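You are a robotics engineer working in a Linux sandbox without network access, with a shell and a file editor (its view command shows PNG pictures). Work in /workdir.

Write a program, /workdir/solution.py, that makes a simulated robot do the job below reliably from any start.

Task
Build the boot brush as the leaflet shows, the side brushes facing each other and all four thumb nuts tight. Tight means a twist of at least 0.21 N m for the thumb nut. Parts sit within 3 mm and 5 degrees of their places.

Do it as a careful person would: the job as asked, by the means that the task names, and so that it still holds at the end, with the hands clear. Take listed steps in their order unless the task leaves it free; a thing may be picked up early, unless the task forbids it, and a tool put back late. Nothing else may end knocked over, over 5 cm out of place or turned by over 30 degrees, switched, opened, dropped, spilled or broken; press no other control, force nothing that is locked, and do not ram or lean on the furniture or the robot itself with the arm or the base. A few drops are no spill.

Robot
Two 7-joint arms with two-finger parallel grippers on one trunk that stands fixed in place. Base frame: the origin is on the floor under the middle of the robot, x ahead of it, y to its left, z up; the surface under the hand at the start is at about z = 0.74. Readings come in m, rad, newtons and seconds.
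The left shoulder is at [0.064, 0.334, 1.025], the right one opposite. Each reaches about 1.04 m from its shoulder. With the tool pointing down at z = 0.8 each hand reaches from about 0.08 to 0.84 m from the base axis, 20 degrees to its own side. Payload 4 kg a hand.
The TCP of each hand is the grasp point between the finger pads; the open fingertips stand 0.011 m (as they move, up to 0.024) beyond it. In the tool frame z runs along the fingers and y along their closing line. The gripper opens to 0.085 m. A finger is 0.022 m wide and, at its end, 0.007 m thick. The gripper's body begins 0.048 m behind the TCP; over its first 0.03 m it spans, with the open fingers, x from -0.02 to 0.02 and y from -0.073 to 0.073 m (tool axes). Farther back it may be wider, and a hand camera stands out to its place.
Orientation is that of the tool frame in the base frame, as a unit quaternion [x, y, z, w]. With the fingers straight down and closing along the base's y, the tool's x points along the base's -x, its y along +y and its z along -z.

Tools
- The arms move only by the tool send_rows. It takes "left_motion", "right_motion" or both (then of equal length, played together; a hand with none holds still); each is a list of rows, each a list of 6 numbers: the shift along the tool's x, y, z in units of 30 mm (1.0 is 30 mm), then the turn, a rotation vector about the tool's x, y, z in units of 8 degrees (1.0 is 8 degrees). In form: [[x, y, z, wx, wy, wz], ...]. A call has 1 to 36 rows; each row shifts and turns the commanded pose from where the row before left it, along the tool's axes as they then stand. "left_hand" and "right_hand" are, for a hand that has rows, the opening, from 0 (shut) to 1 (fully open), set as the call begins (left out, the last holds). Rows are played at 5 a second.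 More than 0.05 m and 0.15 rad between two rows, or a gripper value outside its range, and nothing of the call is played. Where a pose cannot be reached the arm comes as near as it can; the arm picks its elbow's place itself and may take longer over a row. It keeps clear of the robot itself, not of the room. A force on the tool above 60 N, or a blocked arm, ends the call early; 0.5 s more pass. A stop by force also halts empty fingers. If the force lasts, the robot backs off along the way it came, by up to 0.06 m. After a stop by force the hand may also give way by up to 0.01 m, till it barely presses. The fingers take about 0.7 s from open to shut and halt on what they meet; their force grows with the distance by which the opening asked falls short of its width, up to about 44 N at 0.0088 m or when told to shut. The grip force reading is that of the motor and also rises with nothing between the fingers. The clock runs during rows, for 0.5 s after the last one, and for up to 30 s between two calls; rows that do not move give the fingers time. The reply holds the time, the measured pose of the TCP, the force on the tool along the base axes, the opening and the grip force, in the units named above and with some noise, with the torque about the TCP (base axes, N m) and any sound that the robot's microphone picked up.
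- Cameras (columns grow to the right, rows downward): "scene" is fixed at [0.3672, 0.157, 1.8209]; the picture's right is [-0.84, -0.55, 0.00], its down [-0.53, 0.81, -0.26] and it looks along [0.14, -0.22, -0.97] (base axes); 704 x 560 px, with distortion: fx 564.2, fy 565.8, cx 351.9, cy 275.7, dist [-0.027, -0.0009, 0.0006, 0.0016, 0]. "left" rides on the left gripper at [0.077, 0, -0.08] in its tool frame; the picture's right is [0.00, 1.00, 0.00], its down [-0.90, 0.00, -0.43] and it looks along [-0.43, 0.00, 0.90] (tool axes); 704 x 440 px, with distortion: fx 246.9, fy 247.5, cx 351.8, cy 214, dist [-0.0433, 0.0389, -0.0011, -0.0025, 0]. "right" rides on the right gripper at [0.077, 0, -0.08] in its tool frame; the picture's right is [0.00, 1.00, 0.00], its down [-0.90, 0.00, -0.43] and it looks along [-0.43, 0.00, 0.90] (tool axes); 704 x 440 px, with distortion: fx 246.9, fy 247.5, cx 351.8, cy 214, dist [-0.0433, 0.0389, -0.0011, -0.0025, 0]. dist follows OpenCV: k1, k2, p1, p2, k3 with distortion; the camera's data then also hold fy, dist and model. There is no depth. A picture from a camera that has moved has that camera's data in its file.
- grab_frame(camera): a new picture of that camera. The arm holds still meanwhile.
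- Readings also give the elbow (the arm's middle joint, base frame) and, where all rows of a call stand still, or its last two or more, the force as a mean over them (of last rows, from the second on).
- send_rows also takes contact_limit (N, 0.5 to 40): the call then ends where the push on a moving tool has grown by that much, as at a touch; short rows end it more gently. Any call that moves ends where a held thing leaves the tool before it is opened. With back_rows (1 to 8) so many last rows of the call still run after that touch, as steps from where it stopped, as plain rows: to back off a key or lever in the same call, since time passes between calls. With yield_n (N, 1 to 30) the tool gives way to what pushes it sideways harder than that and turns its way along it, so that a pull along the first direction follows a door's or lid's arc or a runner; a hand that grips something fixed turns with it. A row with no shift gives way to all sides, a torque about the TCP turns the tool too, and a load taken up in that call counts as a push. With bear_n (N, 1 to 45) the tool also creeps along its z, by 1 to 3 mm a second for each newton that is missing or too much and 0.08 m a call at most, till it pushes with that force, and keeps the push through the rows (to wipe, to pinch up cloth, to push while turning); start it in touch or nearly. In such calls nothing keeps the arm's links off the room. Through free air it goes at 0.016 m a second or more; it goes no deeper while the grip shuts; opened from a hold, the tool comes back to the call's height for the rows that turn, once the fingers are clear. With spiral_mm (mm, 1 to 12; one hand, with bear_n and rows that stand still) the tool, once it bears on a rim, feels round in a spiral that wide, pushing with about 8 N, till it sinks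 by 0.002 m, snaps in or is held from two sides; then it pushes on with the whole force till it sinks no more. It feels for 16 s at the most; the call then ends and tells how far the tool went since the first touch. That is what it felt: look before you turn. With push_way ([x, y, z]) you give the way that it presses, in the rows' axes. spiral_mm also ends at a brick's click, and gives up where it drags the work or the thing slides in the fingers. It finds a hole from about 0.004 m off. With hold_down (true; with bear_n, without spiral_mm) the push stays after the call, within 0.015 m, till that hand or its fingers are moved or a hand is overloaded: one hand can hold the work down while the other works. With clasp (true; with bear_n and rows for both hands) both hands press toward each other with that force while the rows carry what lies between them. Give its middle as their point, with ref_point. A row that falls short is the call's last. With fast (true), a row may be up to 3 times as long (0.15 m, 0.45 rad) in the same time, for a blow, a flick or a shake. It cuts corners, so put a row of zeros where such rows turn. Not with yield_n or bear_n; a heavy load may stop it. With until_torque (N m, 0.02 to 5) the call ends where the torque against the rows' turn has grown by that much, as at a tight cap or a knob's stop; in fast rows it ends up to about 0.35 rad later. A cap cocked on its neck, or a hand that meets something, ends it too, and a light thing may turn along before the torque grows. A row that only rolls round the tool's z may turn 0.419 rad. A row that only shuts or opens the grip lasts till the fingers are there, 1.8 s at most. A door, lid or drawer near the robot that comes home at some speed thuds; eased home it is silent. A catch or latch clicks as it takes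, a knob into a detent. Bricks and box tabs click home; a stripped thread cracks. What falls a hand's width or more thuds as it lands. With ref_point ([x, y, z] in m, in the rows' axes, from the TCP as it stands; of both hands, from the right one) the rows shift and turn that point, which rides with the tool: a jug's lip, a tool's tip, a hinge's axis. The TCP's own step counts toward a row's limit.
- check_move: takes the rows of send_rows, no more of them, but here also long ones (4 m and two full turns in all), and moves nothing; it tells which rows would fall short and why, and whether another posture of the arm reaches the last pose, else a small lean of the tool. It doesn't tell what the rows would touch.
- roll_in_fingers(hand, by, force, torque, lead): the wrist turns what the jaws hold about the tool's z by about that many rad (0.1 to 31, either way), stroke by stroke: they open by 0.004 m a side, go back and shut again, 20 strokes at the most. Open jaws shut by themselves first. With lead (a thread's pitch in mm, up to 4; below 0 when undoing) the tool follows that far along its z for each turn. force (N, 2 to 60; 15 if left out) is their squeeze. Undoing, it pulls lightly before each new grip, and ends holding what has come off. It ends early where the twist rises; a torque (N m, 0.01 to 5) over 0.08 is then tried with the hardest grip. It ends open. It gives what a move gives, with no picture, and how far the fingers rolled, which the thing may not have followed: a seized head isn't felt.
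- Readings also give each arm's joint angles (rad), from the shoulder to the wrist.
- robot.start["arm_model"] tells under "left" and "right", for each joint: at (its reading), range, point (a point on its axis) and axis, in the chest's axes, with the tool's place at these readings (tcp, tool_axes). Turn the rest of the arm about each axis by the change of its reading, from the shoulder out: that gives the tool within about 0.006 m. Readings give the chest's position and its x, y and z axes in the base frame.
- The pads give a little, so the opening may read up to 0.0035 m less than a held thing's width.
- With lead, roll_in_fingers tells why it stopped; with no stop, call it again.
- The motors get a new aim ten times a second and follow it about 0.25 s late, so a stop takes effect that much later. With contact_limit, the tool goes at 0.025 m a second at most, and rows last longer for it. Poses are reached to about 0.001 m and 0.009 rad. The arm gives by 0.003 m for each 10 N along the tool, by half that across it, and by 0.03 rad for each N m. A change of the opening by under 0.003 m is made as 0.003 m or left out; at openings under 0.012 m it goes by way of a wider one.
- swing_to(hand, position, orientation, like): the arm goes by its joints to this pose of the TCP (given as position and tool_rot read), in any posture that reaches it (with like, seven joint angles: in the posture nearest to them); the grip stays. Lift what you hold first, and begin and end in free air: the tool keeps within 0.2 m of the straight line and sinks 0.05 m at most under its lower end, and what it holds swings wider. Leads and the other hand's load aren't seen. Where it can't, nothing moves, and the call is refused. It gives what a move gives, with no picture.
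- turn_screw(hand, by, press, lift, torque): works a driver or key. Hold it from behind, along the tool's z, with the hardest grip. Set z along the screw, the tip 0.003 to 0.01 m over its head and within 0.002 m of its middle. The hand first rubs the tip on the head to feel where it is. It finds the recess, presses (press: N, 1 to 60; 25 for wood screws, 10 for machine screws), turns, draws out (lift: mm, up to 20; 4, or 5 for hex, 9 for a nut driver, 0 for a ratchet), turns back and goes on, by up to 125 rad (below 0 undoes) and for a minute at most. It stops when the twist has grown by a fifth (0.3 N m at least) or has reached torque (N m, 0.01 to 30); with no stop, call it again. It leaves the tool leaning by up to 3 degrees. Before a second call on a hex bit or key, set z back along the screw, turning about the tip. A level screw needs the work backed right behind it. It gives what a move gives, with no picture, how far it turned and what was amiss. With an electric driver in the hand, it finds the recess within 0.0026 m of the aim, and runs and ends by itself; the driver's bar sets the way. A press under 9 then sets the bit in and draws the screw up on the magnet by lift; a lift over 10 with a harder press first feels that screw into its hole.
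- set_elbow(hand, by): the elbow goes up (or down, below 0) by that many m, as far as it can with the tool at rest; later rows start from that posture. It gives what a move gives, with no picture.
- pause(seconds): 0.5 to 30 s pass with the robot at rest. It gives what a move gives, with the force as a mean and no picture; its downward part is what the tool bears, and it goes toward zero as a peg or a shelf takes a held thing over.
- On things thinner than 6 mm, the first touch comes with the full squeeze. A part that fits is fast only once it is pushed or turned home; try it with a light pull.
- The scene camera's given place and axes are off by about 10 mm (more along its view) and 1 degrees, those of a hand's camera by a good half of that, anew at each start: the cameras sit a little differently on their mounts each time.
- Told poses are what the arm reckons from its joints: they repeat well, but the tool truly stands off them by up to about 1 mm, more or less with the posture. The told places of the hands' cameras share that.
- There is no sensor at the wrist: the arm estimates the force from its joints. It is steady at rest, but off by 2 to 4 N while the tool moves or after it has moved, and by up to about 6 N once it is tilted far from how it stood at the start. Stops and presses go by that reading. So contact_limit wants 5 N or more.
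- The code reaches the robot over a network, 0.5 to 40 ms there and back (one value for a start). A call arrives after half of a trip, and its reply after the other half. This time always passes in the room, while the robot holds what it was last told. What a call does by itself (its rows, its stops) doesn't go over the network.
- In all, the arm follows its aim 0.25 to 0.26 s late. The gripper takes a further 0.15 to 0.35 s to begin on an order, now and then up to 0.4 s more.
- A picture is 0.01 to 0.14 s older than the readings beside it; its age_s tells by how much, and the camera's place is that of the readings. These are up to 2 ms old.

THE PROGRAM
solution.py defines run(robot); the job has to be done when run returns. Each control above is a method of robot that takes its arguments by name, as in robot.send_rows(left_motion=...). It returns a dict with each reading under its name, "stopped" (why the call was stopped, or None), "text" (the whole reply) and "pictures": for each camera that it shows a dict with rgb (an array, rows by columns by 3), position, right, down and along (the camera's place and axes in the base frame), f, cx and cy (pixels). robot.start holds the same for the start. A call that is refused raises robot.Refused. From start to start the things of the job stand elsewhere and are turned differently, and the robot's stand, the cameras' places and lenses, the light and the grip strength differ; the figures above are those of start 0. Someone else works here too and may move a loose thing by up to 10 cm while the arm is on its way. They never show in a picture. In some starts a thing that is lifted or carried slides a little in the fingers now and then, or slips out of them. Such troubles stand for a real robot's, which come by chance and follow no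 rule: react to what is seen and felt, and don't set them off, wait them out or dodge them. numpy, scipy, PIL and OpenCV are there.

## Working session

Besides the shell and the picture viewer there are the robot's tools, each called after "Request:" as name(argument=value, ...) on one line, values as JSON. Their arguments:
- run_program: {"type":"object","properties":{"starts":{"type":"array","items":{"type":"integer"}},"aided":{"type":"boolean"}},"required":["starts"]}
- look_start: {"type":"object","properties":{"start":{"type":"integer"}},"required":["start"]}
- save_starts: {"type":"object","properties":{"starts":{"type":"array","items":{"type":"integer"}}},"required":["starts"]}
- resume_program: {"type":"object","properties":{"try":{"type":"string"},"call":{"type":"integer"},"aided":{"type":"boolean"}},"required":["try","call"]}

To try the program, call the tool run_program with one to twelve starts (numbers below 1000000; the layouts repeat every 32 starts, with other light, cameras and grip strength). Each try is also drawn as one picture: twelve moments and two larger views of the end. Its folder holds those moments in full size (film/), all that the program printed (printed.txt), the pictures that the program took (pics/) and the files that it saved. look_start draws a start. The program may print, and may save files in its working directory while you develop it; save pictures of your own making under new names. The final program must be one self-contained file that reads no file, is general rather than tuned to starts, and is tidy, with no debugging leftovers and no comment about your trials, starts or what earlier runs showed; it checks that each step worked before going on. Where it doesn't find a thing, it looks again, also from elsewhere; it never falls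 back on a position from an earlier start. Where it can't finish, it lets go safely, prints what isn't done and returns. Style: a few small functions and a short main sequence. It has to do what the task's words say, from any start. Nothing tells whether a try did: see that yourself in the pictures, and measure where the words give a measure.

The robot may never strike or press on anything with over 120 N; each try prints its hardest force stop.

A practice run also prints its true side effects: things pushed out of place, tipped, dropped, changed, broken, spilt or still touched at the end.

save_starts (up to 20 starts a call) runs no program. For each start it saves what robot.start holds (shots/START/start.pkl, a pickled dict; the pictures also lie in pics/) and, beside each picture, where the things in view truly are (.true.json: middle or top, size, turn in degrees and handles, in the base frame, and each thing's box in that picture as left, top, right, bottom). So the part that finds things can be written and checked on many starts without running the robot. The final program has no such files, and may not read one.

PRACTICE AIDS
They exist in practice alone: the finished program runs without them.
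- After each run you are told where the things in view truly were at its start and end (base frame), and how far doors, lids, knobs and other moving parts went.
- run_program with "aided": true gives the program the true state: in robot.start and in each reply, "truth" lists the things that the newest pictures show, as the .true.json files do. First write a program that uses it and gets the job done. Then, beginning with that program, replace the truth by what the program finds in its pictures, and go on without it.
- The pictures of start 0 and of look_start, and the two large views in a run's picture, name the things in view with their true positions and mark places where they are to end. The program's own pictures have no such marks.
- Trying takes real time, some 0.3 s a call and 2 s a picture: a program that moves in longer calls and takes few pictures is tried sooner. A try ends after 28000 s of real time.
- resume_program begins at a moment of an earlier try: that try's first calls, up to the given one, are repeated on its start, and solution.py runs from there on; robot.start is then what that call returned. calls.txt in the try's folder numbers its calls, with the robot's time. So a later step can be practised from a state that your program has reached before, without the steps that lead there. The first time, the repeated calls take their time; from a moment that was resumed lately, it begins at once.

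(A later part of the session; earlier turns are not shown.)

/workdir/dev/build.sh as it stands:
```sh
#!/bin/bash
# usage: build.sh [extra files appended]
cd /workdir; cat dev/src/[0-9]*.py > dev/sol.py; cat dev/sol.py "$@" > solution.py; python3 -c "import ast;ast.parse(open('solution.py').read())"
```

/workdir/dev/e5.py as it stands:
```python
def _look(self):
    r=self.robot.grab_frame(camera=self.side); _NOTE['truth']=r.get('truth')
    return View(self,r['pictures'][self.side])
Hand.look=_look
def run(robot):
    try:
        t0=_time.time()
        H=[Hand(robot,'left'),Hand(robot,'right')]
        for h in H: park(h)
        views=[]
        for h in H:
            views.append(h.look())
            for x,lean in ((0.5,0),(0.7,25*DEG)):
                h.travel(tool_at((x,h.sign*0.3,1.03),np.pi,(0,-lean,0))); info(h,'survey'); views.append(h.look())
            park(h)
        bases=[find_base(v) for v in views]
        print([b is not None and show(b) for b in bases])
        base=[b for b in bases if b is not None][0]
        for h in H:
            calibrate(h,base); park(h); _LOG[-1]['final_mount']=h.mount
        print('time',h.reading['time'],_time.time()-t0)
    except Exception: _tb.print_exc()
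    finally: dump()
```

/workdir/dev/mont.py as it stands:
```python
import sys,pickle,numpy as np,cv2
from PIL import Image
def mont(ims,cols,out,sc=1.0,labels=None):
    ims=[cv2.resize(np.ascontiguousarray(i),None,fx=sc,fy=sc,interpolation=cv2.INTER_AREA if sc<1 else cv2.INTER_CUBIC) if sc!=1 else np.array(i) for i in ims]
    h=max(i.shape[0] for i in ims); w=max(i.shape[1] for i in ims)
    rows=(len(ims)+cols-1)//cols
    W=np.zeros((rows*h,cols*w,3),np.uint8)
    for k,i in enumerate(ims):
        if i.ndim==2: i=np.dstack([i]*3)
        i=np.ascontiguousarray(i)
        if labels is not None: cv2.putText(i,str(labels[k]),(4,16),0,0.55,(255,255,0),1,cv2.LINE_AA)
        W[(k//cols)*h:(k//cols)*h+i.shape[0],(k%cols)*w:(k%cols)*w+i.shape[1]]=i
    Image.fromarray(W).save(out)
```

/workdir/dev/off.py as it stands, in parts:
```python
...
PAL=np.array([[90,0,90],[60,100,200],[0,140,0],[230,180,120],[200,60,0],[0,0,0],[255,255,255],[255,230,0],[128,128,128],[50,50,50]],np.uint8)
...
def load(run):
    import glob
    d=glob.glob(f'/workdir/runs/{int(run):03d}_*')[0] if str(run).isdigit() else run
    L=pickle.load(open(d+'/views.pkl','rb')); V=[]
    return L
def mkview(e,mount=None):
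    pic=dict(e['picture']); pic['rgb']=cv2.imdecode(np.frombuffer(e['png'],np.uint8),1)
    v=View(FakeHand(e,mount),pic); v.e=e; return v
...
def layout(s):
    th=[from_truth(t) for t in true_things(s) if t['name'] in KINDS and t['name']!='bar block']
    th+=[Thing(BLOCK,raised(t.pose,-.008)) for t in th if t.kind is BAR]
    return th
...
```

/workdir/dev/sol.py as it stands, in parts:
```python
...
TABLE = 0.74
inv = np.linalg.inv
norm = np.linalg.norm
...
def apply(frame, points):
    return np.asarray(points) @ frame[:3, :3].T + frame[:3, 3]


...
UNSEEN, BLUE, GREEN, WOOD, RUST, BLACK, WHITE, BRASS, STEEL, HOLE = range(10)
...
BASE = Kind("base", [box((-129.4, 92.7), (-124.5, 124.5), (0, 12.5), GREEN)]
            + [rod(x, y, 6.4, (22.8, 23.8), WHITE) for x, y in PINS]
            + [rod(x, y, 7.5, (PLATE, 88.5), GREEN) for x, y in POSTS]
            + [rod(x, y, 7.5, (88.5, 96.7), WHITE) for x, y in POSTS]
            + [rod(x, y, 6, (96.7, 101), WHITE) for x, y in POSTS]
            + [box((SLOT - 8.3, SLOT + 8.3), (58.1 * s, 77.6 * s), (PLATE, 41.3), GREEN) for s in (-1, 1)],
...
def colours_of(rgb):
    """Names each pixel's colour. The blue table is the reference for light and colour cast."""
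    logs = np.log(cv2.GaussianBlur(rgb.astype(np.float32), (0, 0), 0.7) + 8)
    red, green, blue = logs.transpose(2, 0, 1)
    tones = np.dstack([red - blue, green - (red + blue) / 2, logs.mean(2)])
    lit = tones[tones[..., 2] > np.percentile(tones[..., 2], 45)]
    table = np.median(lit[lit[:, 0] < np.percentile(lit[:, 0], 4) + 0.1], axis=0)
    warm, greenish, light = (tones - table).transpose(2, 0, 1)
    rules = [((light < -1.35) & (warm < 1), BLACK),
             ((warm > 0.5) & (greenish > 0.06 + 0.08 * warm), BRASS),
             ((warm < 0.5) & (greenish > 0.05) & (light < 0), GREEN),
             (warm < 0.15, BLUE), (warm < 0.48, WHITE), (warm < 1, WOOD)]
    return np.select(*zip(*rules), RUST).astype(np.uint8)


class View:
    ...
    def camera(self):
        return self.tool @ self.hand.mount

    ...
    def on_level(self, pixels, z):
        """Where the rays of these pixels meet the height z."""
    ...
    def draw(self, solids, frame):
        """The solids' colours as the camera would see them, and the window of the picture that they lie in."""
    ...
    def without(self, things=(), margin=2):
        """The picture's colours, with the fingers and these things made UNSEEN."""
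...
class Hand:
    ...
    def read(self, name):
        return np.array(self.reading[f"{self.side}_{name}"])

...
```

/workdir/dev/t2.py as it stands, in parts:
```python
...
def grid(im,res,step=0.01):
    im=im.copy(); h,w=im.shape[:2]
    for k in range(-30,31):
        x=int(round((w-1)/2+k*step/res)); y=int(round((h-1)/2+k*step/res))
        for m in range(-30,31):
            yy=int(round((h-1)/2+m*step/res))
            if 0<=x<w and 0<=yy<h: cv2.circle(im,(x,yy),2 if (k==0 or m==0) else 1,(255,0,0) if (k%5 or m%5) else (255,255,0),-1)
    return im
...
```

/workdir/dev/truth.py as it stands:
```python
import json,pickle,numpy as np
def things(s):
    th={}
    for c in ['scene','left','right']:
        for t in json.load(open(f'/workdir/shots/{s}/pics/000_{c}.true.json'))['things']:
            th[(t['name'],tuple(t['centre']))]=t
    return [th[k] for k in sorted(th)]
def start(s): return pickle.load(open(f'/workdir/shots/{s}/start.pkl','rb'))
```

Request:
run_program(starts=[2,4,10,17,23,31], aided=true)

```text
start 2: the program ran to its end; ended at 85 s after 36 calls; force stops 0; side effects: none; picture: runs/019_start2/film.png
truly, at the start (base frame, m): boot brush base middle [0.633, 0.089, 0.79], turned 178.0 degrees; sole brush middle [0.435, 0.457, 0.759], turned -89.0 degrees; sole brush middle [0.431, 0.149, 0.759], turned 57.0 degrees; sole brush middle [0.585, 0.419, 0.759], turned 123.0 degrees; mud bar middle [0.708, 0.403, 0.771], turned -61.0 degrees; side brush middle [0.471, 0.313, 0.76], turned -88.0 degrees; side brush middle [0.482, -0.152, 0.76], turned -28.0 degrees; post spacer middle [0.532, -0.349, 0.757], turned 116.0 degrees; post spacer middle [0.492, -0.289, 0.757], turned -20.0 degrees; post spacer middle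 [0.384, -0.068, 0.757], turned -11.0 degrees; post spacer middle [0.626, -0.167, 0.757], turned 65.0 degrees; thumb nut middle [0.669, -0.222, 0.748], turned 58.0 degrees; thumb nut middle [0.655, -0.379, 0.748], turned -158.0 degrees; thumb nut middle [0.668, -0.325, 0.748], turned 75.0 degrees; thumb nut middle [0.377, -0.257, 0.748], turned -98.0 degrees
truly, at the end (base frame, m): boot brush base middle [0.633, 0.089, 0.79], turned 178.0 degrees; sole brush middle [0.435, 0.457, 0.759], turned -89.0 degrees; sole brush middle [0.431, 0.149, 0.759], turned 57.0 degrees; sole brush middle [0.585, 0.419, 0.759], turned 123.0 degrees; mud bar middle [0.708, 0.403, 0.771], turned -61.0 degrees; side brush middle [0.471, 0.313, 0.76], turned -88.0 degrees; side brush middle [0.482, -0.152, 0.76], turned -28.0 degrees; post spacer middle [0.532, -0.349, 0.757], turned 116.0 degrees; post spacer middle [0.492, -0.289, 0.757], turned -20.0 degrees; post spacer middle [0.384, -0.068, 0.757], turned -11.0 degrees; post spacer middle [0.626, -0.167, 0.757], turned 65.0 degrees; thumb nut middle [0.669, -0.222, 0.748], turned 58.0 degrees; thumb nut middle [0.655, -0.379, 0.748], turned -158.0 degrees; thumb nut middle [0.668, -0.325, 0.748], turned 75.0 degrees; thumb nut middle [0.377, -0.257, 0.748], turned -98.0 degrees; bar block middle [0.708, 0.403, 0.753], turned 29.0 degrees
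  survey: t14 tcp[ 499.8  299.8 1030.2] w85.1 F[ 0.6 -0.4 -0.6] T[ 0.05  0.13 -0.01] gf0.0 stop= | 
  survey: t17 tcp[ 700.8  299.7 1030.5] w85.1 F[ 1.1 -0.8  0.1] T[ 0.14  0.06 -0.03] gf0.0 stop= | 
  survey: t23 tcp[ 500.8 -299.8 1029.7] w85.1 F[ 0.5 -1.1  0.1] T[ 0.11  0.02 -0.14] gf0.0 stop= | 
  survey: t25 tcp[ 699.8 -300.5 1030.7] w85.1 F[ 1.1 -0.8  0.1] T[0.22 0.16 0.1 ] gf0.0 stop= | 
['[633.54  65.93 742.14] h-92.29 s0.28', '[633.65  64.47 741.37] h-92.17 s0.20', '[632.76  65.93 743.99] h-92.16 s0.32', False, '[632.39  66.48 734.61] h-92.26 s0.18', '[634.79  66.77 735.96] h-92.35 s0.12']
mount left [0, 1, 2, 3, 4] [-5.37  1.36  3.78] [ 0.12  0.21 -0.37] [632.43  70.24 740.  ] h-91.79 s0.00 0.2507938930974998
mount right [0, 1, 2, 3, 4] [-4.65  0.43 -5.75] [-0.21  0.1  -0.1 ] [631.5   70.38 740.  ] h-92.20 s0.00 0.3302466439412779
time 84.5 87.02049517631531

start 4: the program ran to its end; ended at 85 s after 36 calls; force stops 0; side effects: none; picture: runs/019_start4/film.png
truly, at the start (base frame, m): boot brush base middle [0.552, -0.038, 0.79], turned -174.0 degrees; sole brush middle [0.475, 0.303, 0.759], turned 60.0 degrees; sole brush middle [0.676, 0.278, 0.759], turned -93.0 degrees; sole brush middle [0.782, 0.065, 0.759], turned -164.0 degrees; mud bar middle [0.772, 0.194, 0.771], turned -68.0 degrees; side brush middle [0.61, 0.158, 0.76], turned -98.0 degrees; side brush middle [0.63, -0.23, 0.76], turned -82.0 degrees; post spacer middle [0.572, -0.3, 0.757], turned 58.0 degrees; post spacer middle [0.82, -0.185, 0.757], turned 165.0 degrees; post spacer middle [0.463, -0.235, 0.757], turned 156.0 degrees; post spacer middle [0.412, -0.238, 0.757], turned -16.0 degrees; thumb nut middle [0.757, -0.149, 0.748], turned 112.0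 degrees; thumb nut middle [0.641, -0.368, 0.748], turned -71.0 degrees; thumb nut middle [0.787, -0.358, 0.748], turned -179.0 degrees; thumb nut middle [0.716, -0.444, 0.748], turned 122.0 degrees; bar block middle [0.772, 0.194, 0.753], turned 22.0 degrees
truly, at the end (base frame, m): boot brush base middle [0.552, -0.038, 0.79], turned -174.0 degrees; sole brush middle [0.475, 0.303, 0.759], turned 60.0 degrees; sole brush middle [0.676, 0.278, 0.759], turned -93.0 degrees; sole brush middle [0.782, 0.065, 0.759], turned -164.0 degrees; mud bar middle [0.772, 0.194, 0.771], turned -68.0 degrees; side brush middle [0.61, 0.158, 0.76], turned -98.0 degrees; side brush middle [0.63, -0.23, 0.76], turned -82.0 degrees; post spacer middle [0.572, -0.3, 0.757], turned 58.0 degrees; post spacer middle [0.82, -0.185, 0.757], turned 165.0 degrees; post spacer middle [0.463, -0.235, 0.757], turned 156.0 degrees; post spacer middle [0.412, -0.238, 0.757], turned -16.0 degrees; thumb nut middle [0.757, -0.149, 0.748], turned 112.0 degrees; thumb nut middle [0.641, -0.368, 0.748], turned -71.0 degrees; thumb nut middle [0.787, -0.358, 0.748], turned -179.0 degrees; thumb nut middle [0.716, -0.444, 0.748], turned 122.0 degrees
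  survey: t14 tcp[ 500.   299.2 1030.2] w85.3 F[ 1.4 -1.4 -0.5] T[ 0.31  0.15 -0.15] gf0.2 stop= | 
  survey: t17 tcp[ 700.7  301.5 1030.3] w85.3 F[ 0.4 -0.9 -0.4] T[ 0.06 -0.09  0.11] gf0.0 stop= | 
  survey: t23 tcp[ 500.5 -299.4 1030.1] w85.3 F[ 0.1 -0.2 -0.8] T[-0.07  0.08 -0.17] gf0.0 stop= | 
  survey: t25 tcp[ 700.1 -300.1 1030.7] w85.3 F[2.2 2.1 0.2] T[-0.46  0.44 -0.36] gf0.1 stop= | 
[False, '[558.56 -58.66 747.49] h-83.48 s0.28', '[553.95 -62.36 748.65] h-83.56 s0.57', '[555.87 -50.96 740.64] h-84.18 s0.56', '[554.21 -49.06 740.43] h-84.38 s0.20', '[554.23 -47.43 741.76] h-84.24 s0.18']
mount left [0, 1, 2, 3, 4] [-1.    0.49  7.59] [ 0.36 -0.17  0.16] [554.44 -56.91 740.  ] h-83.76 s0.00 0.24106586219191362
mount right [0, 1, 2, 3, 4] [ 6.04 -0.72  0.87] [ 0.19  0.28 -0.36] [554.16 -56.92 740.  ] h-83.88 s0.00 0.270520662459384
time 84.9 86.44996738433838

start 10: the program ran to its end; ended at 85 s after 36 calls; force stops 0; side effects: none; picture: runs/019_start10/film.png
truly, at the start (base frame, m): boot brush base middle [0.63, 0.089, 0.79], turned -1.0 degrees; sole brush middle [0.434, 0.43, 0.759], turned -160.0 degrees; sole brush middle [0.577, 0.386, 0.759], turned -164.0 degrees; sole brush middle [0.837, 0.353, 0.759], turned -68.0 degrees; mud bar middle [0.68, 0.368, 0.771], turned -86.0 degrees; side brush middle [0.564, 0.273, 0.76], turned 94.0 degrees; side brush middle [0.663, -0.142, 0.76], turned 84.0 degrees; post spacer middle [0.423, -0.064, 0.757], turned 121.0 degrees; post spacer middle [0.675, -0.3, 0.757], turned 164.0 degrees; post spacer middle [0.508, -0.289, 0.757], turned 84.0 degrees; post spacer middle [0.385, -0.004, 0.757], turned -119.0 degrees; thumb nut middle [0.539, -0.401, 0.748], turned -105.0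 degrees; thumb nut middle [0.481, -0.177, 0.748], turned -17.0 degrees; thumb nut middle [0.578, -0.32, 0.748], turned -71.0 degrees; thumb nut middle [0.521, -0.122, 0.748], turned 91.0 degrees
truly, at the end (base frame, m): boot brush base middle [0.63, 0.089, 0.79], turned -1.0 degrees; sole brush middle [0.434, 0.43, 0.759], turned -160.0 degrees; sole brush middle [0.577, 0.386, 0.759], turned -164.0 degrees; sole brush middle [0.837, 0.353, 0.759], turned -68.0 degrees; mud bar middle [0.68, 0.368, 0.771], turned -86.0 degrees; side brush middle [0.564, 0.273, 0.76], turned 94.0 degrees; side brush middle [0.663, -0.142, 0.76], turned 84.0 degrees; post spacer middle [0.423, -0.064, 0.757], turned 121.0 degrees; post spacer middle [0.675, -0.3, 0.757], turned 164.0 degrees; post spacer middle [0.508, -0.289, 0.757], turned 84.0 degrees; post spacer middle [0.385, -0.004, 0.757], turned -119.0 degrees; thumb nut middle [0.539, -0.401, 0.748], turned -105.0 degrees; thumb nut middle [0.481, -0.177, 0.748], turned -17.0 degrees; thumb nut middle [0.578, -0.32, 0.748], turned -71.0 degrees; thumb nut middle [0.521, -0.122, 0.748], turned 91.0 degrees; bar block middle [0.68, 0.368, 0.753], turned 4.0 degrees
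  survey: t14 tcp[ 499.9  299.5 1029.3] w85.3 F[-0.6  0.6 -0.8] T[-0.26 -0.05 -0.01] gf0.0 stop= | 
  survey: t17 tcp[ 700.6  299.7 1030.5] w85.3 F[-1.1 -0.9 -2.1] T[ 0.16 -0.22  0.2 ] gf0.0 stop= | 
  survey: t23 tcp[ 500.1 -299.4 1029.8] w85.3 F[-0.1 -1.3  0.4] T[ 0.12 -0.13  0.  ] gf0.0 stop= | 
  survey: t25 tcp[ 700.  -300.1 1030.6] w85.3 F[-1.9 -0.1 -1. ] T[-0.14 -0.38  0.02] gf0.0 stop= | 
['[635.97 106.32 748.41] h89.35 s0.19', '[636.09 104.81 746.38] h89.47 s0.54', '[632.47 105.46 747.36] h89.36 s0.28', False, '[627.43 107.34 738.25] h89.96 s0.54', '[629.78 103.25 735.2 ] h89.55 s0.73']
mount left [0, 1, 2, 3, 4] [-0.68 -0.13  7.56] [-0.43 -0.16 -0.31] [630.22 108.01 740.  ] h89.57 s0.00 0.2722028731568377
mount right [0, 1, 2, 3, 4] [-0.23 -1.98 -1.23] [-0.56 -0.33  0.15] [629.99 107.16 740.  ] h89.53 s0.00 0.2783919397263026
time 85.3 87.62477231025696

start 17: the program ran to its end; ended at 84 s after 36 calls; force stops 0; side effects: none; picture: runs/019_start17/film.png
truly, at the start (base frame, m): boot brush base middle [0.601, -0.005, 0.79], turned 167.0 degrees; sole brush middle [0.428, 0.28, 0.759], turned -75.0 degrees; sole brush middle [0.646, 0.319, 0.759], turned -93.0 degrees; sole brush middle [0.393, 0.142, 0.759], turned -91.0 degrees; mud bar middle [0.789, 0.311, 0.771], turned -108.0 degrees; side brush middle [0.622, 0.196, 0.76], turned -90.0 degrees; side brush middle [0.553, -0.186, 0.76], turned -89.0 degrees; post spacer middle [0.495, -0.363, 0.757], turned 118.0 degrees; post spacer middle [0.388, -0.055, 0.757], turned -159.0 degrees; post spacer middle [0.384, -0.233, 0.757], turned -12.0 degrees; post spacer middle [0.626, -0.248, 0.757], turned -110.0 degrees; thumb nut middle [0.58, -0.427, 0.748], turned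 -35.0 degrees; thumb nut middle [0.631, -0.361, 0.748], turned -70.0 degrees; thumb nut middle [0.438, -0.434, 0.748], turned 29.0 degrees; thumb nut middle [0.409, -0.283, 0.748], turned -101.0 degrees
truly, at the end (base frame, m): boot brush base middle [0.601, -0.005, 0.79], turned 167.0 degrees; sole brush middle [0.428, 0.28, 0.759], turned -75.0 degrees; sole brush middle [0.646, 0.319, 0.759], turned -93.0 degrees; sole brush middle [0.393, 0.142, 0.759], turned -91.0 degrees; mud bar middle [0.789, 0.311, 0.771], turned -108.0 degrees; side brush middle [0.622, 0.196, 0.76], turned -90.0 degrees; side brush middle [0.553, -0.186, 0.76], turned -89.0 degrees; post spacer middle [0.495, -0.363, 0.757], turned 118.0 degrees; post spacer middle [0.388, -0.055, 0.757], turned -159.0 degrees; post spacer middle [0.384, -0.233, 0.757], turned -12.0 degrees; post spacer middle [0.626, -0.248, 0.757], turned -110.0 degrees; thumb nut middle [0.58, -0.427, 0.748], turned -35.0 degrees; thumb nut middle [0.631, -0.361, 0.748], turned -70.0 degrees; thumb nut middle [0.438, -0.434, 0.748], turned 29.0 degrees; thumb nut middle [0.409, -0.283, 0.748], turned -101.0 degrees
  survey: t14 tcp[ 500.9  299.8 1029.8] w85.3 F[ 0.   0.2 -0.4] T[-0.17  0.08  0.08] gf0.1 stop= | 
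  survey: t17 tcp[ 699.5  300.  1029.5] w85.3 F[ 1.1  0.4 -0.7] T[-0.27  0.14  0.  ] gf0.0 stop= | 
  survey: t23 tcp[ 499.9 -299.9 1029.2] w85.3 F[-0.6  0.5 -0.7] T[-0.09 -0.12  0.  ] gf0.0 stop= | 
  survey: t25 tcp[ 699.8 -299.  1030.1] w85.3 F[-1.   0.3 -0.4] T[ 0.07 -0.26  0.11] gf0.0 stop= | 
[False, '[593.15 -23.3  742.49] h-103.43 s0.30', '[592.06 -20.94 742.41] h-103.32 s0.31', False, '[592.98  -9.56 737.23] h-102.27 s0.39', '[594.13 -13.32 734.51] h-102.22 s0.14']
mount left [0, 1, 2, 3, 4] [-0.39 -1.    3.65] [ 0.21  0.41 -0.51] [596.54 -22.84 740.  ] h-102.77 s0.00 0.2943802866019202
mount right [0, 1, 2, 3, 4] [10.   -1.26 -2.93] [-0.34 -0.06  0.62] [596.69 -22.33 740.  ] h-102.85 s0.00 0.286047772256799
time 83.9 82.58012771606445

start 23: the program ran to its end; ended at 85 s after 36 calls; force stops 0; side effects: none; picture: runs/019_start23/film.png
truly, at the start (base frame, m): boot brush base middle [0.545, 0.055, 0.79], turned -87.0 degrees; sole brush middle [0.414, 0.435, 0.759], turned 66.0 degrees; sole brush middle [0.64, 0.481, 0.759], turned -109.0 degrees; sole brush middle [0.747, 0.058, 0.759], turned -102.0 degrees; mud bar middle [0.691, 0.284, 0.771], turned -90.0 degrees; side brush middle [0.548, 0.314, 0.76], turned 132.0 degrees; side brush middle [0.582, -0.162, 0.76], turned -67.0 degrees; post spacer middle [0.599, -0.43, 0.757], turned 128.0 degrees; post spacer middle [0.38, -0.057, 0.757], turned 77.0 degrees; post spacer middle [0.453, -0.232, 0.757], turned -22.0 degrees; post spacer middle [0.405, -0.208, 0.757], turned -38.0 degrees; thumb nut middle [0.416, -0.143, 0.748], turned 69.0 degrees; thumb nut middle [0.616, -0.347, 0.748], turned 36.0 degrees; thumb nut middle [0.392, -0.347, 0.748], turned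 55.0 degrees; thumb nut middle [0.715, -0.171, 0.748], turned 156.0 degrees; bar block middle [0.691, 0.284, 0.753], turned 0.0 degrees
truly, at the end (base frame, m): boot brush base middle [0.545, 0.055, 0.79], turned -87.0 degrees; sole brush middle [0.414, 0.435, 0.759], turned 66.0 degrees; sole brush middle [0.64, 0.481, 0.759], turned -109.0 degrees; sole brush middle [0.747, 0.058, 0.759], turned -102.0 degrees; mud bar middle [0.691, 0.284, 0.771], turned -90.0 degrees; side brush middle [0.548, 0.314, 0.76], turned 132.0 degrees; side brush middle [0.582, -0.162, 0.76], turned -67.0 degrees; post spacer middle [0.599, -0.43, 0.757], turned 128.0 degrees; post spacer middle [0.38, -0.057, 0.757], turned 77.0 degrees; post spacer middle [0.453, -0.232, 0.757], turned -22.0 degrees; post spacer middle [0.405, -0.208, 0.757], turned -38.0 degrees; thumb nut middle [0.416, -0.143, 0.748], turned 69.0 degrees; thumb nut middle [0.616, -0.347, 0.748], turned 36.0 degrees; thumb nut middle [0.392, -0.347, 0.748], turned 55.0 degrees; thumb nut middle [0.715, -0.171, 0.748], turned 156.0 degrees; bar block middle [0.691, 0.284, 0.753], turned 0.0 degrees
  survey: t14 tcp[ 500.1  300.1 1029.6] w85.1 F[1.2 0.1 0.2] T[-0.08  0.19 -0.01] gf0.2 stop= | 
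  survey: t17 tcp[ 700.9  301.2 1031. ] w85.1 F[ 0.2 -0.3  1.4] T[-0.1   0.02 -0.08] gf0.1 stop= | 
  survey: t23 tcp[ 500.3 -300.  1029.7] w85.1 F[ 0.9 -1.2  2.1] T[ 0.12 -0.14  0.  ] gf0.0 stop= | 
  survey: t25 tcp[ 700.4 -299.9 1031.7] w85.1 F[-0.2  0.1  2. ] T[ 0.03 -0.24  0.02] gf0.0 stop= | 
['[560.26  54.44 744.66] h3.73 s0.46', '[558.98  53.67 744.11] h3.82 s0.35', False, False, '[557.92  57.1  740.21] h3.79 s0.73', '[558.72  52.85 737.87] h4.12 s0.44']
mount left [0, 1, 2, 3, 4] [-1.41 -5.19  2.33] [ 0.28 -0.17  0.29] [562.76  56.01 740.  ] h3.45 s0.00 0.2689157554147805
mount right [0, 1, 2, 3, 4] [-4.55 -2.99 -4.58] [-0.38  0.49  0.57] [563.09  56.28 740.  ] h3.50 s0.00 0.28431960934828204
time 84.6 79.70818948745728

start 31: the program ran to its end; ended at 85 s after 36 calls; force stops 0; side effects: none; picture: runs/019_start31/film.png
truly, at the start (base frame, m): boot brush base middle [0.511, 0.033, 0.79], turned 90.0 degrees; sole brush middle [0.415, 0.383, 0.759], turned 74.0 degrees; sole brush middle [0.524, 0.409, 0.759], turned 82.0 degrees; sole brush middle [0.703, 0.111, 0.759], turned 83.0 degrees; mud bar middle [0.705, 0.285, 0.771], turned -125.0 degrees; side brush middle [0.479, 0.231, 0.76], turned -103.0 degrees; side brush middle [0.464, -0.168, 0.76], turned -108.0 degrees; post spacer middle [0.726, 0.01, 0.757], turned -35.0 degrees; post spacer middle [0.615, -0.173, 0.757], turned -41.0 degrees; post spacer middle [0.36, -0.03, 0.757], turned 119.0 degrees; post spacer middle [0.527, -0.26, 0.757], turned 105.0 degrees; thumb nut middle [0.733, -0.057, 0.748], turned -162.0 degrees; thumb nut middle [0.733, -0.157, 0.748], turned -8.0 degrees; thumb nut middle [0.671, -0.355, 0.748], turned 133.0 degrees; thumb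 nut middle [0.727, -0.292, 0.748], turned -146.0 degrees; bar block middle [0.705, 0.285, 0.753], turned -35.0 degrees
truly, at the end (base frame, m): boot brush base middle [0.511, 0.033, 0.79], turned 90.0 degrees; sole brush middle [0.415, 0.383, 0.759], turned 74.0 degrees; sole brush middle [0.524, 0.409, 0.759], turned 82.0 degrees; sole brush middle [0.703, 0.111, 0.759], turned 83.0 degrees; mud bar middle [0.705, 0.285, 0.771], turned -125.0 degrees; side brush middle [0.479, 0.231, 0.76], turned -103.0 degrees; side brush middle [0.464, -0.168, 0.76], turned -108.0 degrees; post spacer middle [0.726, 0.01, 0.757], turned -35.0 degrees; post spacer middle [0.615, -0.173, 0.757], turned -41.0 degrees; post spacer middle [0.36, -0.03, 0.757], turned 119.0 degrees; post spacer middle [0.527, -0.26, 0.757], turned 105.0 degrees; thumb nut middle [0.733, -0.057, 0.748], turned -162.0 degrees; thumb nut middle [0.733, -0.157, 0.748], turned -8.0 degrees; thumb nut middle [0.671, -0.355, 0.748], turned 133.0 degrees; thumb nut middle [0.727, -0.292, 0.748], turned -146.0 degrees
  survey: t14 tcp[ 500.   300.5 1030.5] w85.2 F[-0.5  2.  -1.3] T[-0.31 -0.18 -0.06] gf0.0 stop= | 
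  survey: t17 tcp[ 700.3  298.9 1030.8] w85.2 F[-0.5  0.2 -0.7] T[-0.03 -0.09 -0.03] gf0.1 stop= | 
  survey: t23 tcp[ 499.6 -300.  1029.8] w85.2 F[ 0.2 -0.7  0.2] T[ 0.02 -0.15  0.09] gf0.1 stop= | 
  survey: t25 tcp[ 700.1 -299.9 1029.5] w85.2 F[-0.9  1.2  1.2] T[-0.21 -0.12  0.04] gf0.0 stop= | 
['[490.37  29.59 736.07] h-179.75 s0.45', '[490.52  30.14 734.87] h-179.67 s0.51', False, '[491.34  28.69 730.26] h-179.42 s0.15', '[492.49  29.2  730.95] h-179.30 s0.61', False]
mount left [0, 1, 2, 3, 4] [-1.04 -0.8  -7.45] [-0.27 -0.2  -0.39] [492.48  33.53 740.  ] h-179.48 s0.00 0.2640320788123891
mount right [0, 1, 2, 3, 4] [-0.56  4.61 -3.29] [ 0.   -0.71  0.12] [492.48  33.66 740.  ] h-179.70 s0.00 0.2513823967940416
time 84.6 82.52083706855774
```

```bash
cd /workdir/dev; cat > t16.py <<'EOF'
from off import *
import glob
def views_of(d):
    L=pickle.load(open(d+'/views.pkl','rb')); M={e['side']:e['final_mount'] for e in L if 'final_mount' in e}
    return [mkview(e,M[e['side']]) for e in L]
if __name__=='__main__':
    V=views_of('/workdir/runs/019_start'+sys.argv[1])
    mont([v.rgb.astype(np.uint8) for v in V[:6]],2,'/tmp/a.png')
    mont([PAL[v.colours] for v in V[:6]],2,'/tmp/b.png')
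EOF
python3 t16.py 31
```

```text
(no output)
```

View /tmp/a.png

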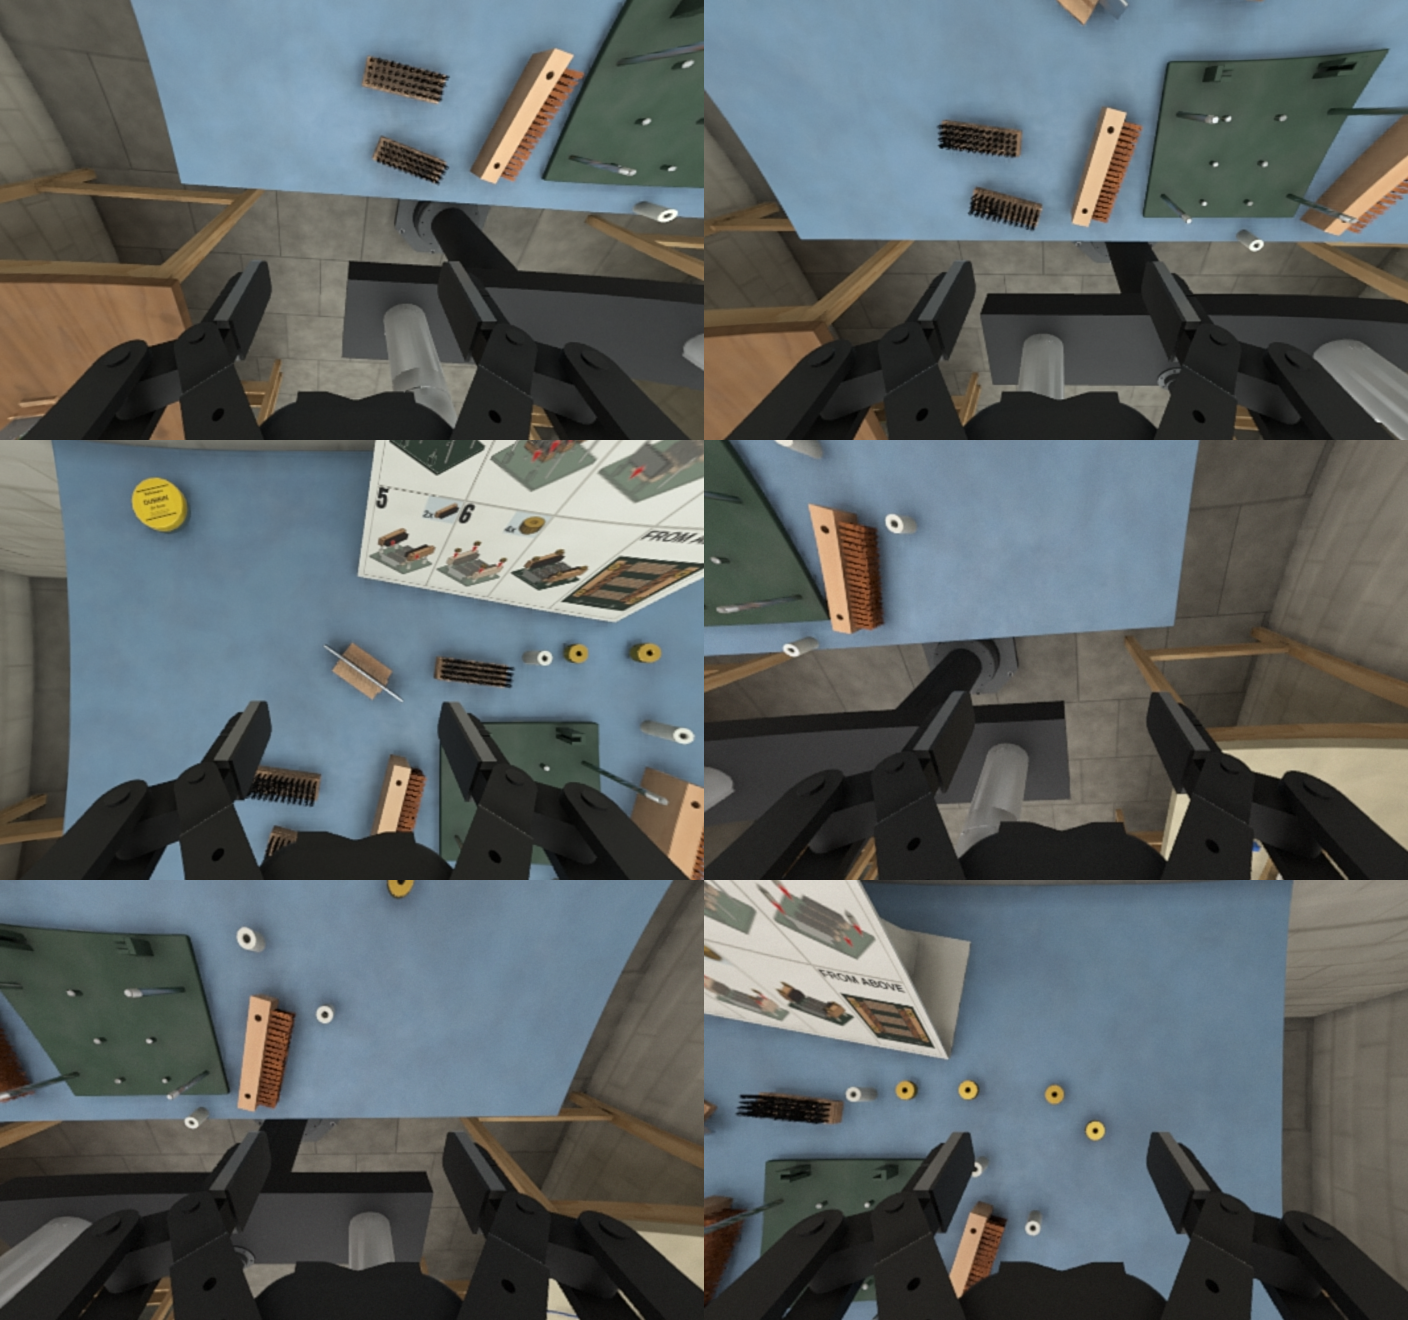

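View /tmp/b.png

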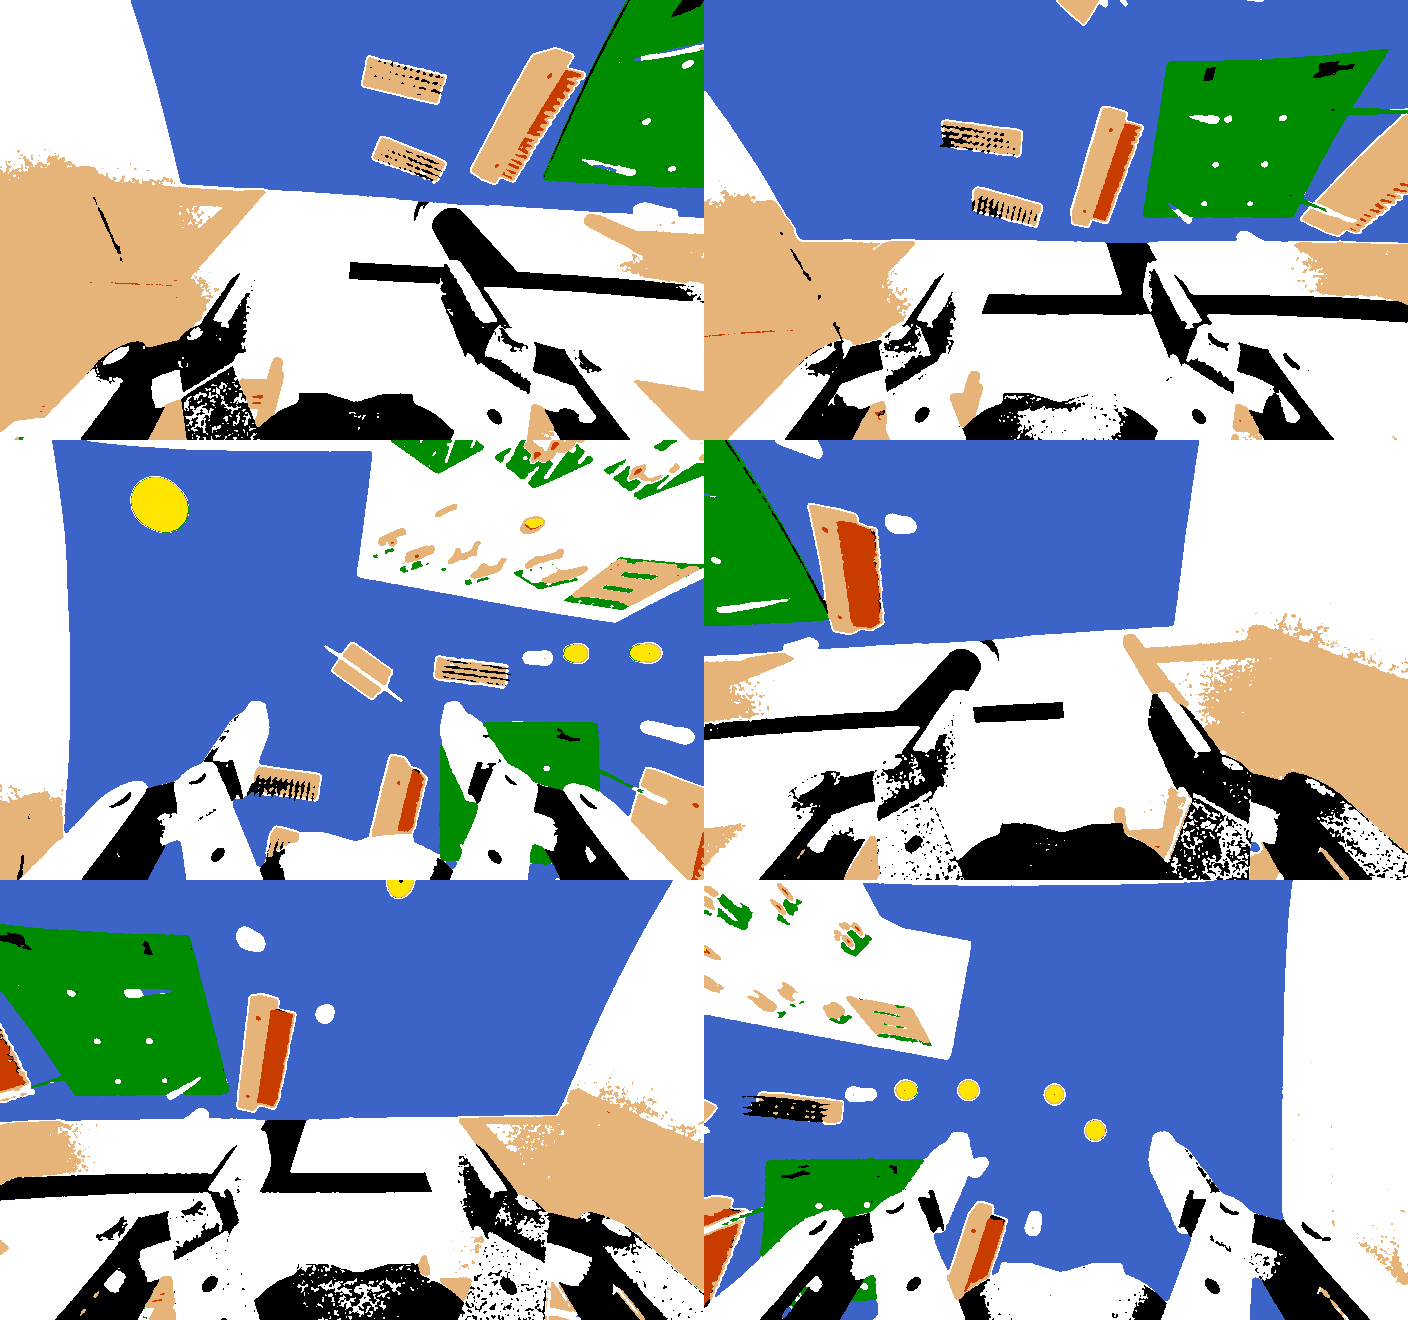

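```bash
cd /workdir/dev; cat > t17.py <<'EOF'
from t16 import *
import matplotlib; matplotlib.use('Agg'); import matplotlib.pyplot as plt
def tones_of(rgb):
    logs = np.log(cv2.GaussianBlur(rgb.astype(np.float32), (0, 0), 0.7) + 8)
    red, green, blue = logs.transpose(2, 0, 1)
    tones = np.dstack([red - blue, green - (red + blue) / 2, logs.mean(2)])
    lit = tones[tones[..., 2] > np.percentile(tones[..., 2], 45)]
    table = np.median(lit[lit[:, 0] < np.percentile(lit[:, 0], 4) + 0.1], axis=0)
    return tones-table,table
S={}
for s in (2,4,10,17,23,31):
    V=views_of(f'/workdir/runs/019_start{s}'); th=layout(s)
    for v in V:
        T,tab=tones_of(v.rgb)
        for t in th:
            if t.kind is BASE: continue
            if apply(inv(v.camera),t.middle)[2]<.05: continue
            col=v.without([o for o in th if o is not t and norm(o.middle-v.camera[:3,3])<norm(t.middle-v.camera[:3,3])+.02 and apply(inv(v.camera),o.middle)[2]>.05],margin=5)
            d,w=v.draw(t.kind.solids,t.pose)
            for c in np.unique(d):
                if c in(0,HOLE): continue
                m=cv2.erode((d==c).astype(np.uint8),np.ones((5,5),np.uint8),borderValue=0)>0
                m&=col[w]!=0
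                x=T[w][m]
                if len(x): S.setdefault((t.kind.name,c),[]).append(x[np.random.choice(len(x),min(len(x),60))])
        yy,xx=np.mgrid[0:440:8,0:704:8]; P=v.on_level(np.c_[xx.ravel(),yy.ravel()],TABLE); col=v.without(margin=12)[yy.ravel(),xx.ravel()]
        m=(P[:,0]<.30)&(P[:,0]>.2)&(abs(P[:,1])<.55)&(col!=0); x=T[yy.ravel(),xx.ravel()][m]
        if len(x): S.setdefault(('floor',0),[]).append(x[np.random.choice(len(x),min(len(x),60))])
        x=T[v.colours==BLUE]; S.setdefault(('table',0),[]).append(x[np.random.choice(len(x),100)])
        x=T[v.colours==GREEN]
        if len(x):S.setdefault(('green',0),[]).append(x[np.random.choice(len(x),100)])
    print(s,[np.round(tones_of(V[k].rgb)[1],2) for k in (1,2,4,5)])
n=len(S); f,A=plt.subplots(4,6,figsize=(18,12)); A=A.ravel()
for k,(key,x) in enumerate(sorted(S.items())):
    x=np.concatenate(x)
    for j,c in enumerate((2,1)):
        a=A[2*k+j]; a.plot(x[:,0],x[:,c],'.',ms=1); a.set_title(f'{key[0]} {key[1]} '+['','greenish','light'][c]); a.set_xlim(-.3,2); a.set_ylim(*((-2.4,1) if c==2 else (-.3,.7))); a.grid()
plt.tight_layout(); plt.savefig('/tmp/a.png',dpi=80)
EOF
python3 t17.py
```

```text
Traceback (most recent call last):
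  File "/workdir/dev/t17.py", line 2, in <module>
    import matplotlib; matplotlib.use('Agg'); import matplotlib.pyplot as plt
    ^^^^^^^^^^^^^^^^^
ModuleNotFoundError: No module named 'matplotlib'
```

```bash
cd /workdir/dev; python3 - <<'EOF'
s=open('t17.py').read()
s=s.replace("import matplotlib; matplotlib.use('Agg'); import matplotlib.pyplot as plt\n","")
s=s[:s.index("n=len(S)")]+'''
ims=[];labs=[]
def scat(x,y,xr,yr,gx,gy):
    im=np.full((260,300,3),40,np.uint8)
    X=lambda a:((a-xr[0])/(xr[1]-xr[0])*299).astype(int); Y=lambda a:((yr[1]-a)/(yr[1]-yr[0])*259).astype(int)
    for g in np.arange(-3,3,gx):
        if xr[0]<g<xr[1]: im[:,X(np.array(g))]=130 if abs(g)<1e-6 else 80
    for g in np.arange(-3,3,gy):
        if yr[0]<g<yr[1]: im[Y(np.array(g))]=130 if abs(g)<1e-6 else 80
    im[np.clip(Y(y),0,259),np.clip(X(x),0,299)]=255
    return im
for key,x in sorted(S.items()):
    x=np.concatenate(x)
    ims+=[scat(x[:,0],x[:,2],(-.3,2),(-2.4,1),.5,.5),scat(x[:,0],x[:,1],(-.3,2),(-.3,.7),.5,.1)]; labs+=[f'{key} light',f'{key} green']
mont(ims,6,'/tmp/a.png',labels=labs)
'''
open('t17.py','w').write(s)
EOF
python3 t17.py
```

```text
2 [array([-0.12,  0.03,  5.2 ], dtype=float32), array([-0.13,  0.04,  5.18], dtype=float32), array([-0.11,  0.03,  4.91], dtype=float32), array([-0.14,  0.04,  4.91], dtype=float32)]
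4 [array([-0.28,  0.04,  5.43], dtype=float32), array([-0.3 ,  0.04,  5.27], dtype=float32), array([-0.3 ,  0.04,  5.39], dtype=float32), array([-0.31,  0.04,  5.26], dtype=float32)]
10 [array([-0.27,  0.01,  5.28], dtype=float32), array([-0.29,  0.02,  5.  ], dtype=float32), array([-0.28,  0.02,  5.15], dtype=float32), array([-0.3 ,  0.02,  4.96], dtype=float32)]
17 [array([-0.32,  0.02,  5.17], dtype=float32), array([-0.32,  0.03,  5.05], dtype=float32), array([-0.29,  0.03,  5.29], dtype=float32), array([-0.3 ,  0.04,  5.08], dtype=float32)]
23 [array([-0.25,  0.02,  5.13], dtype=float32), array([-0.25,  0.02,  5.08], dtype=float32), array([-0.19,  0.03,  5.25], dtype=float32), array([-0.2 ,  0.03,  5.31], dtype=float32)]
31 [array([-0.32,  0.04,  5.03], dtype=float32), array([-0.32,  0.04,  4.93], dtype=float32), array([-0.28,  0.02,  4.94], dtype=float32), array([-0.3 ,  0.03,  4.88], dtype=float32)]
```

View /tmp/a.png

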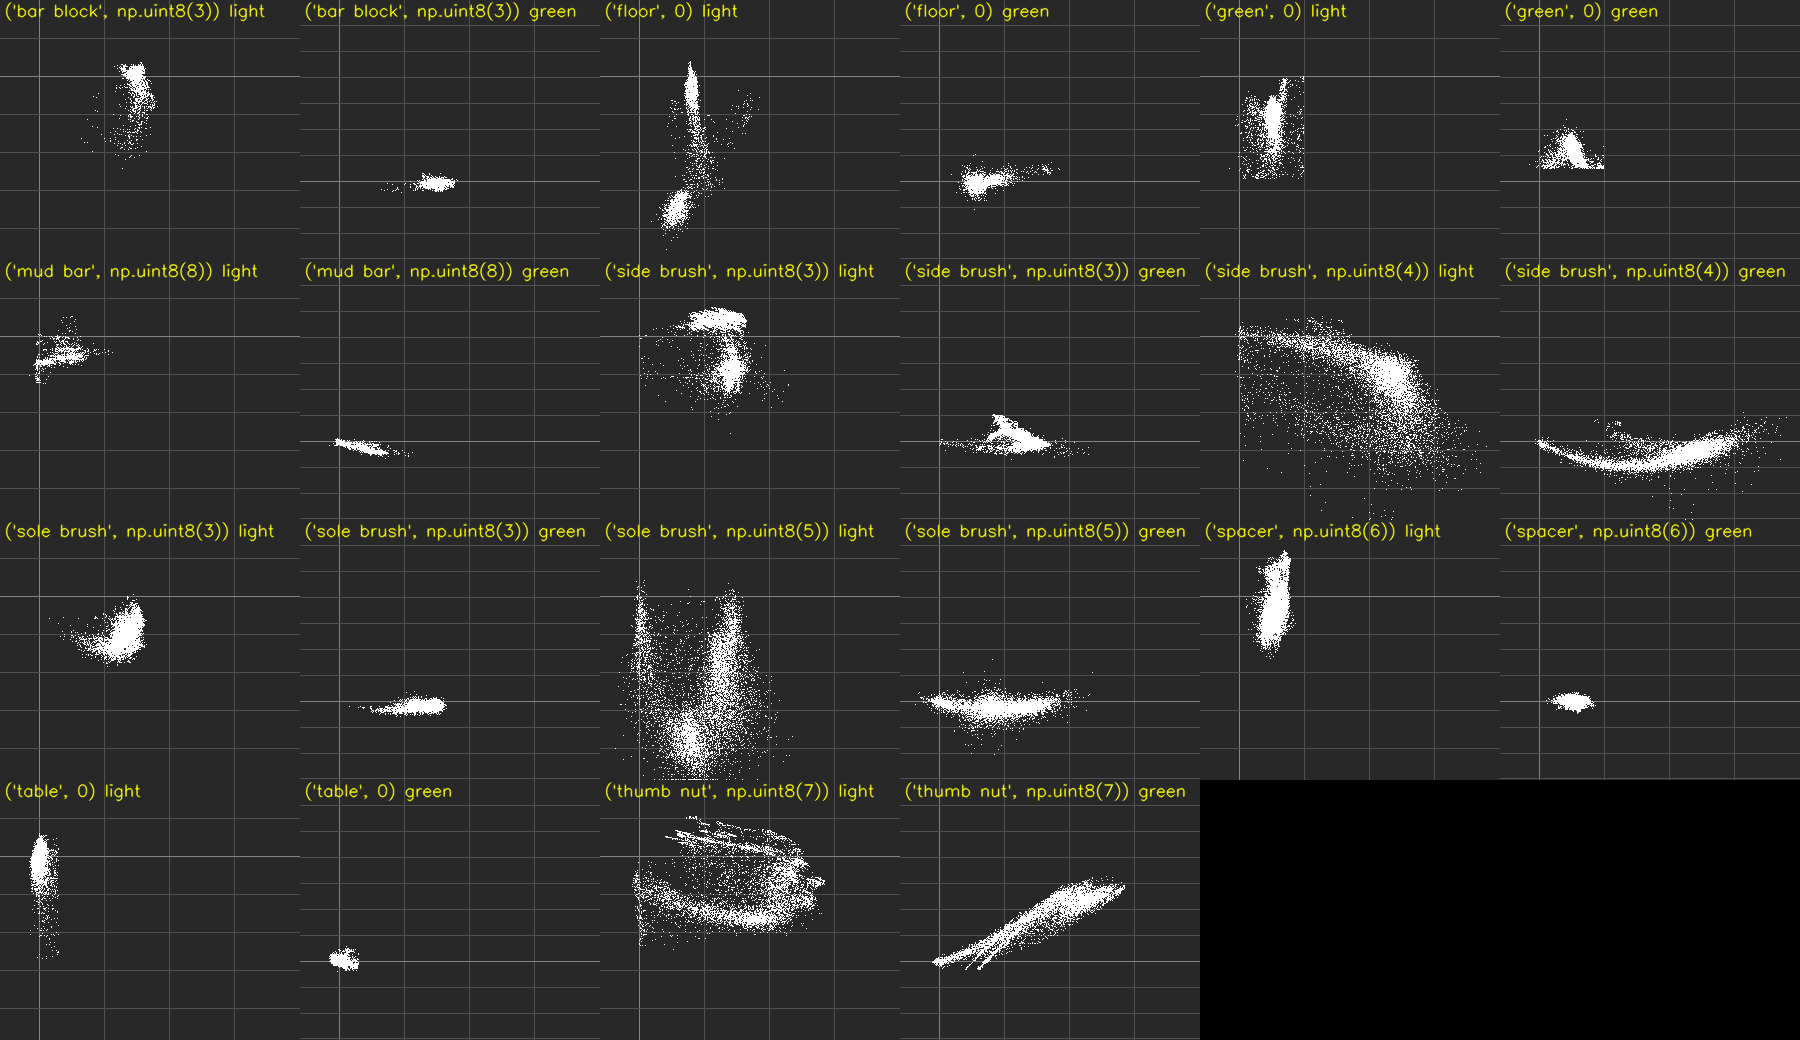

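```bash
cd /workdir; cat >> dev/dbg.py <<'EOF'
import builtins as _b
_OUT = open('log.txt', 'w')
def print(*a, **k):
    _b.print(*a, **k, file=_OUT); _OUT.flush()
EOF
sed -i 's/except Exception: _tb.print_exc()/except Exception: print(_tb.format_exc()); _b.print("EXC")/' dev/e5.py
dev/build.sh dev/dbg.py dev/ex.py dev/e5.py
```

```text
(no output)
```

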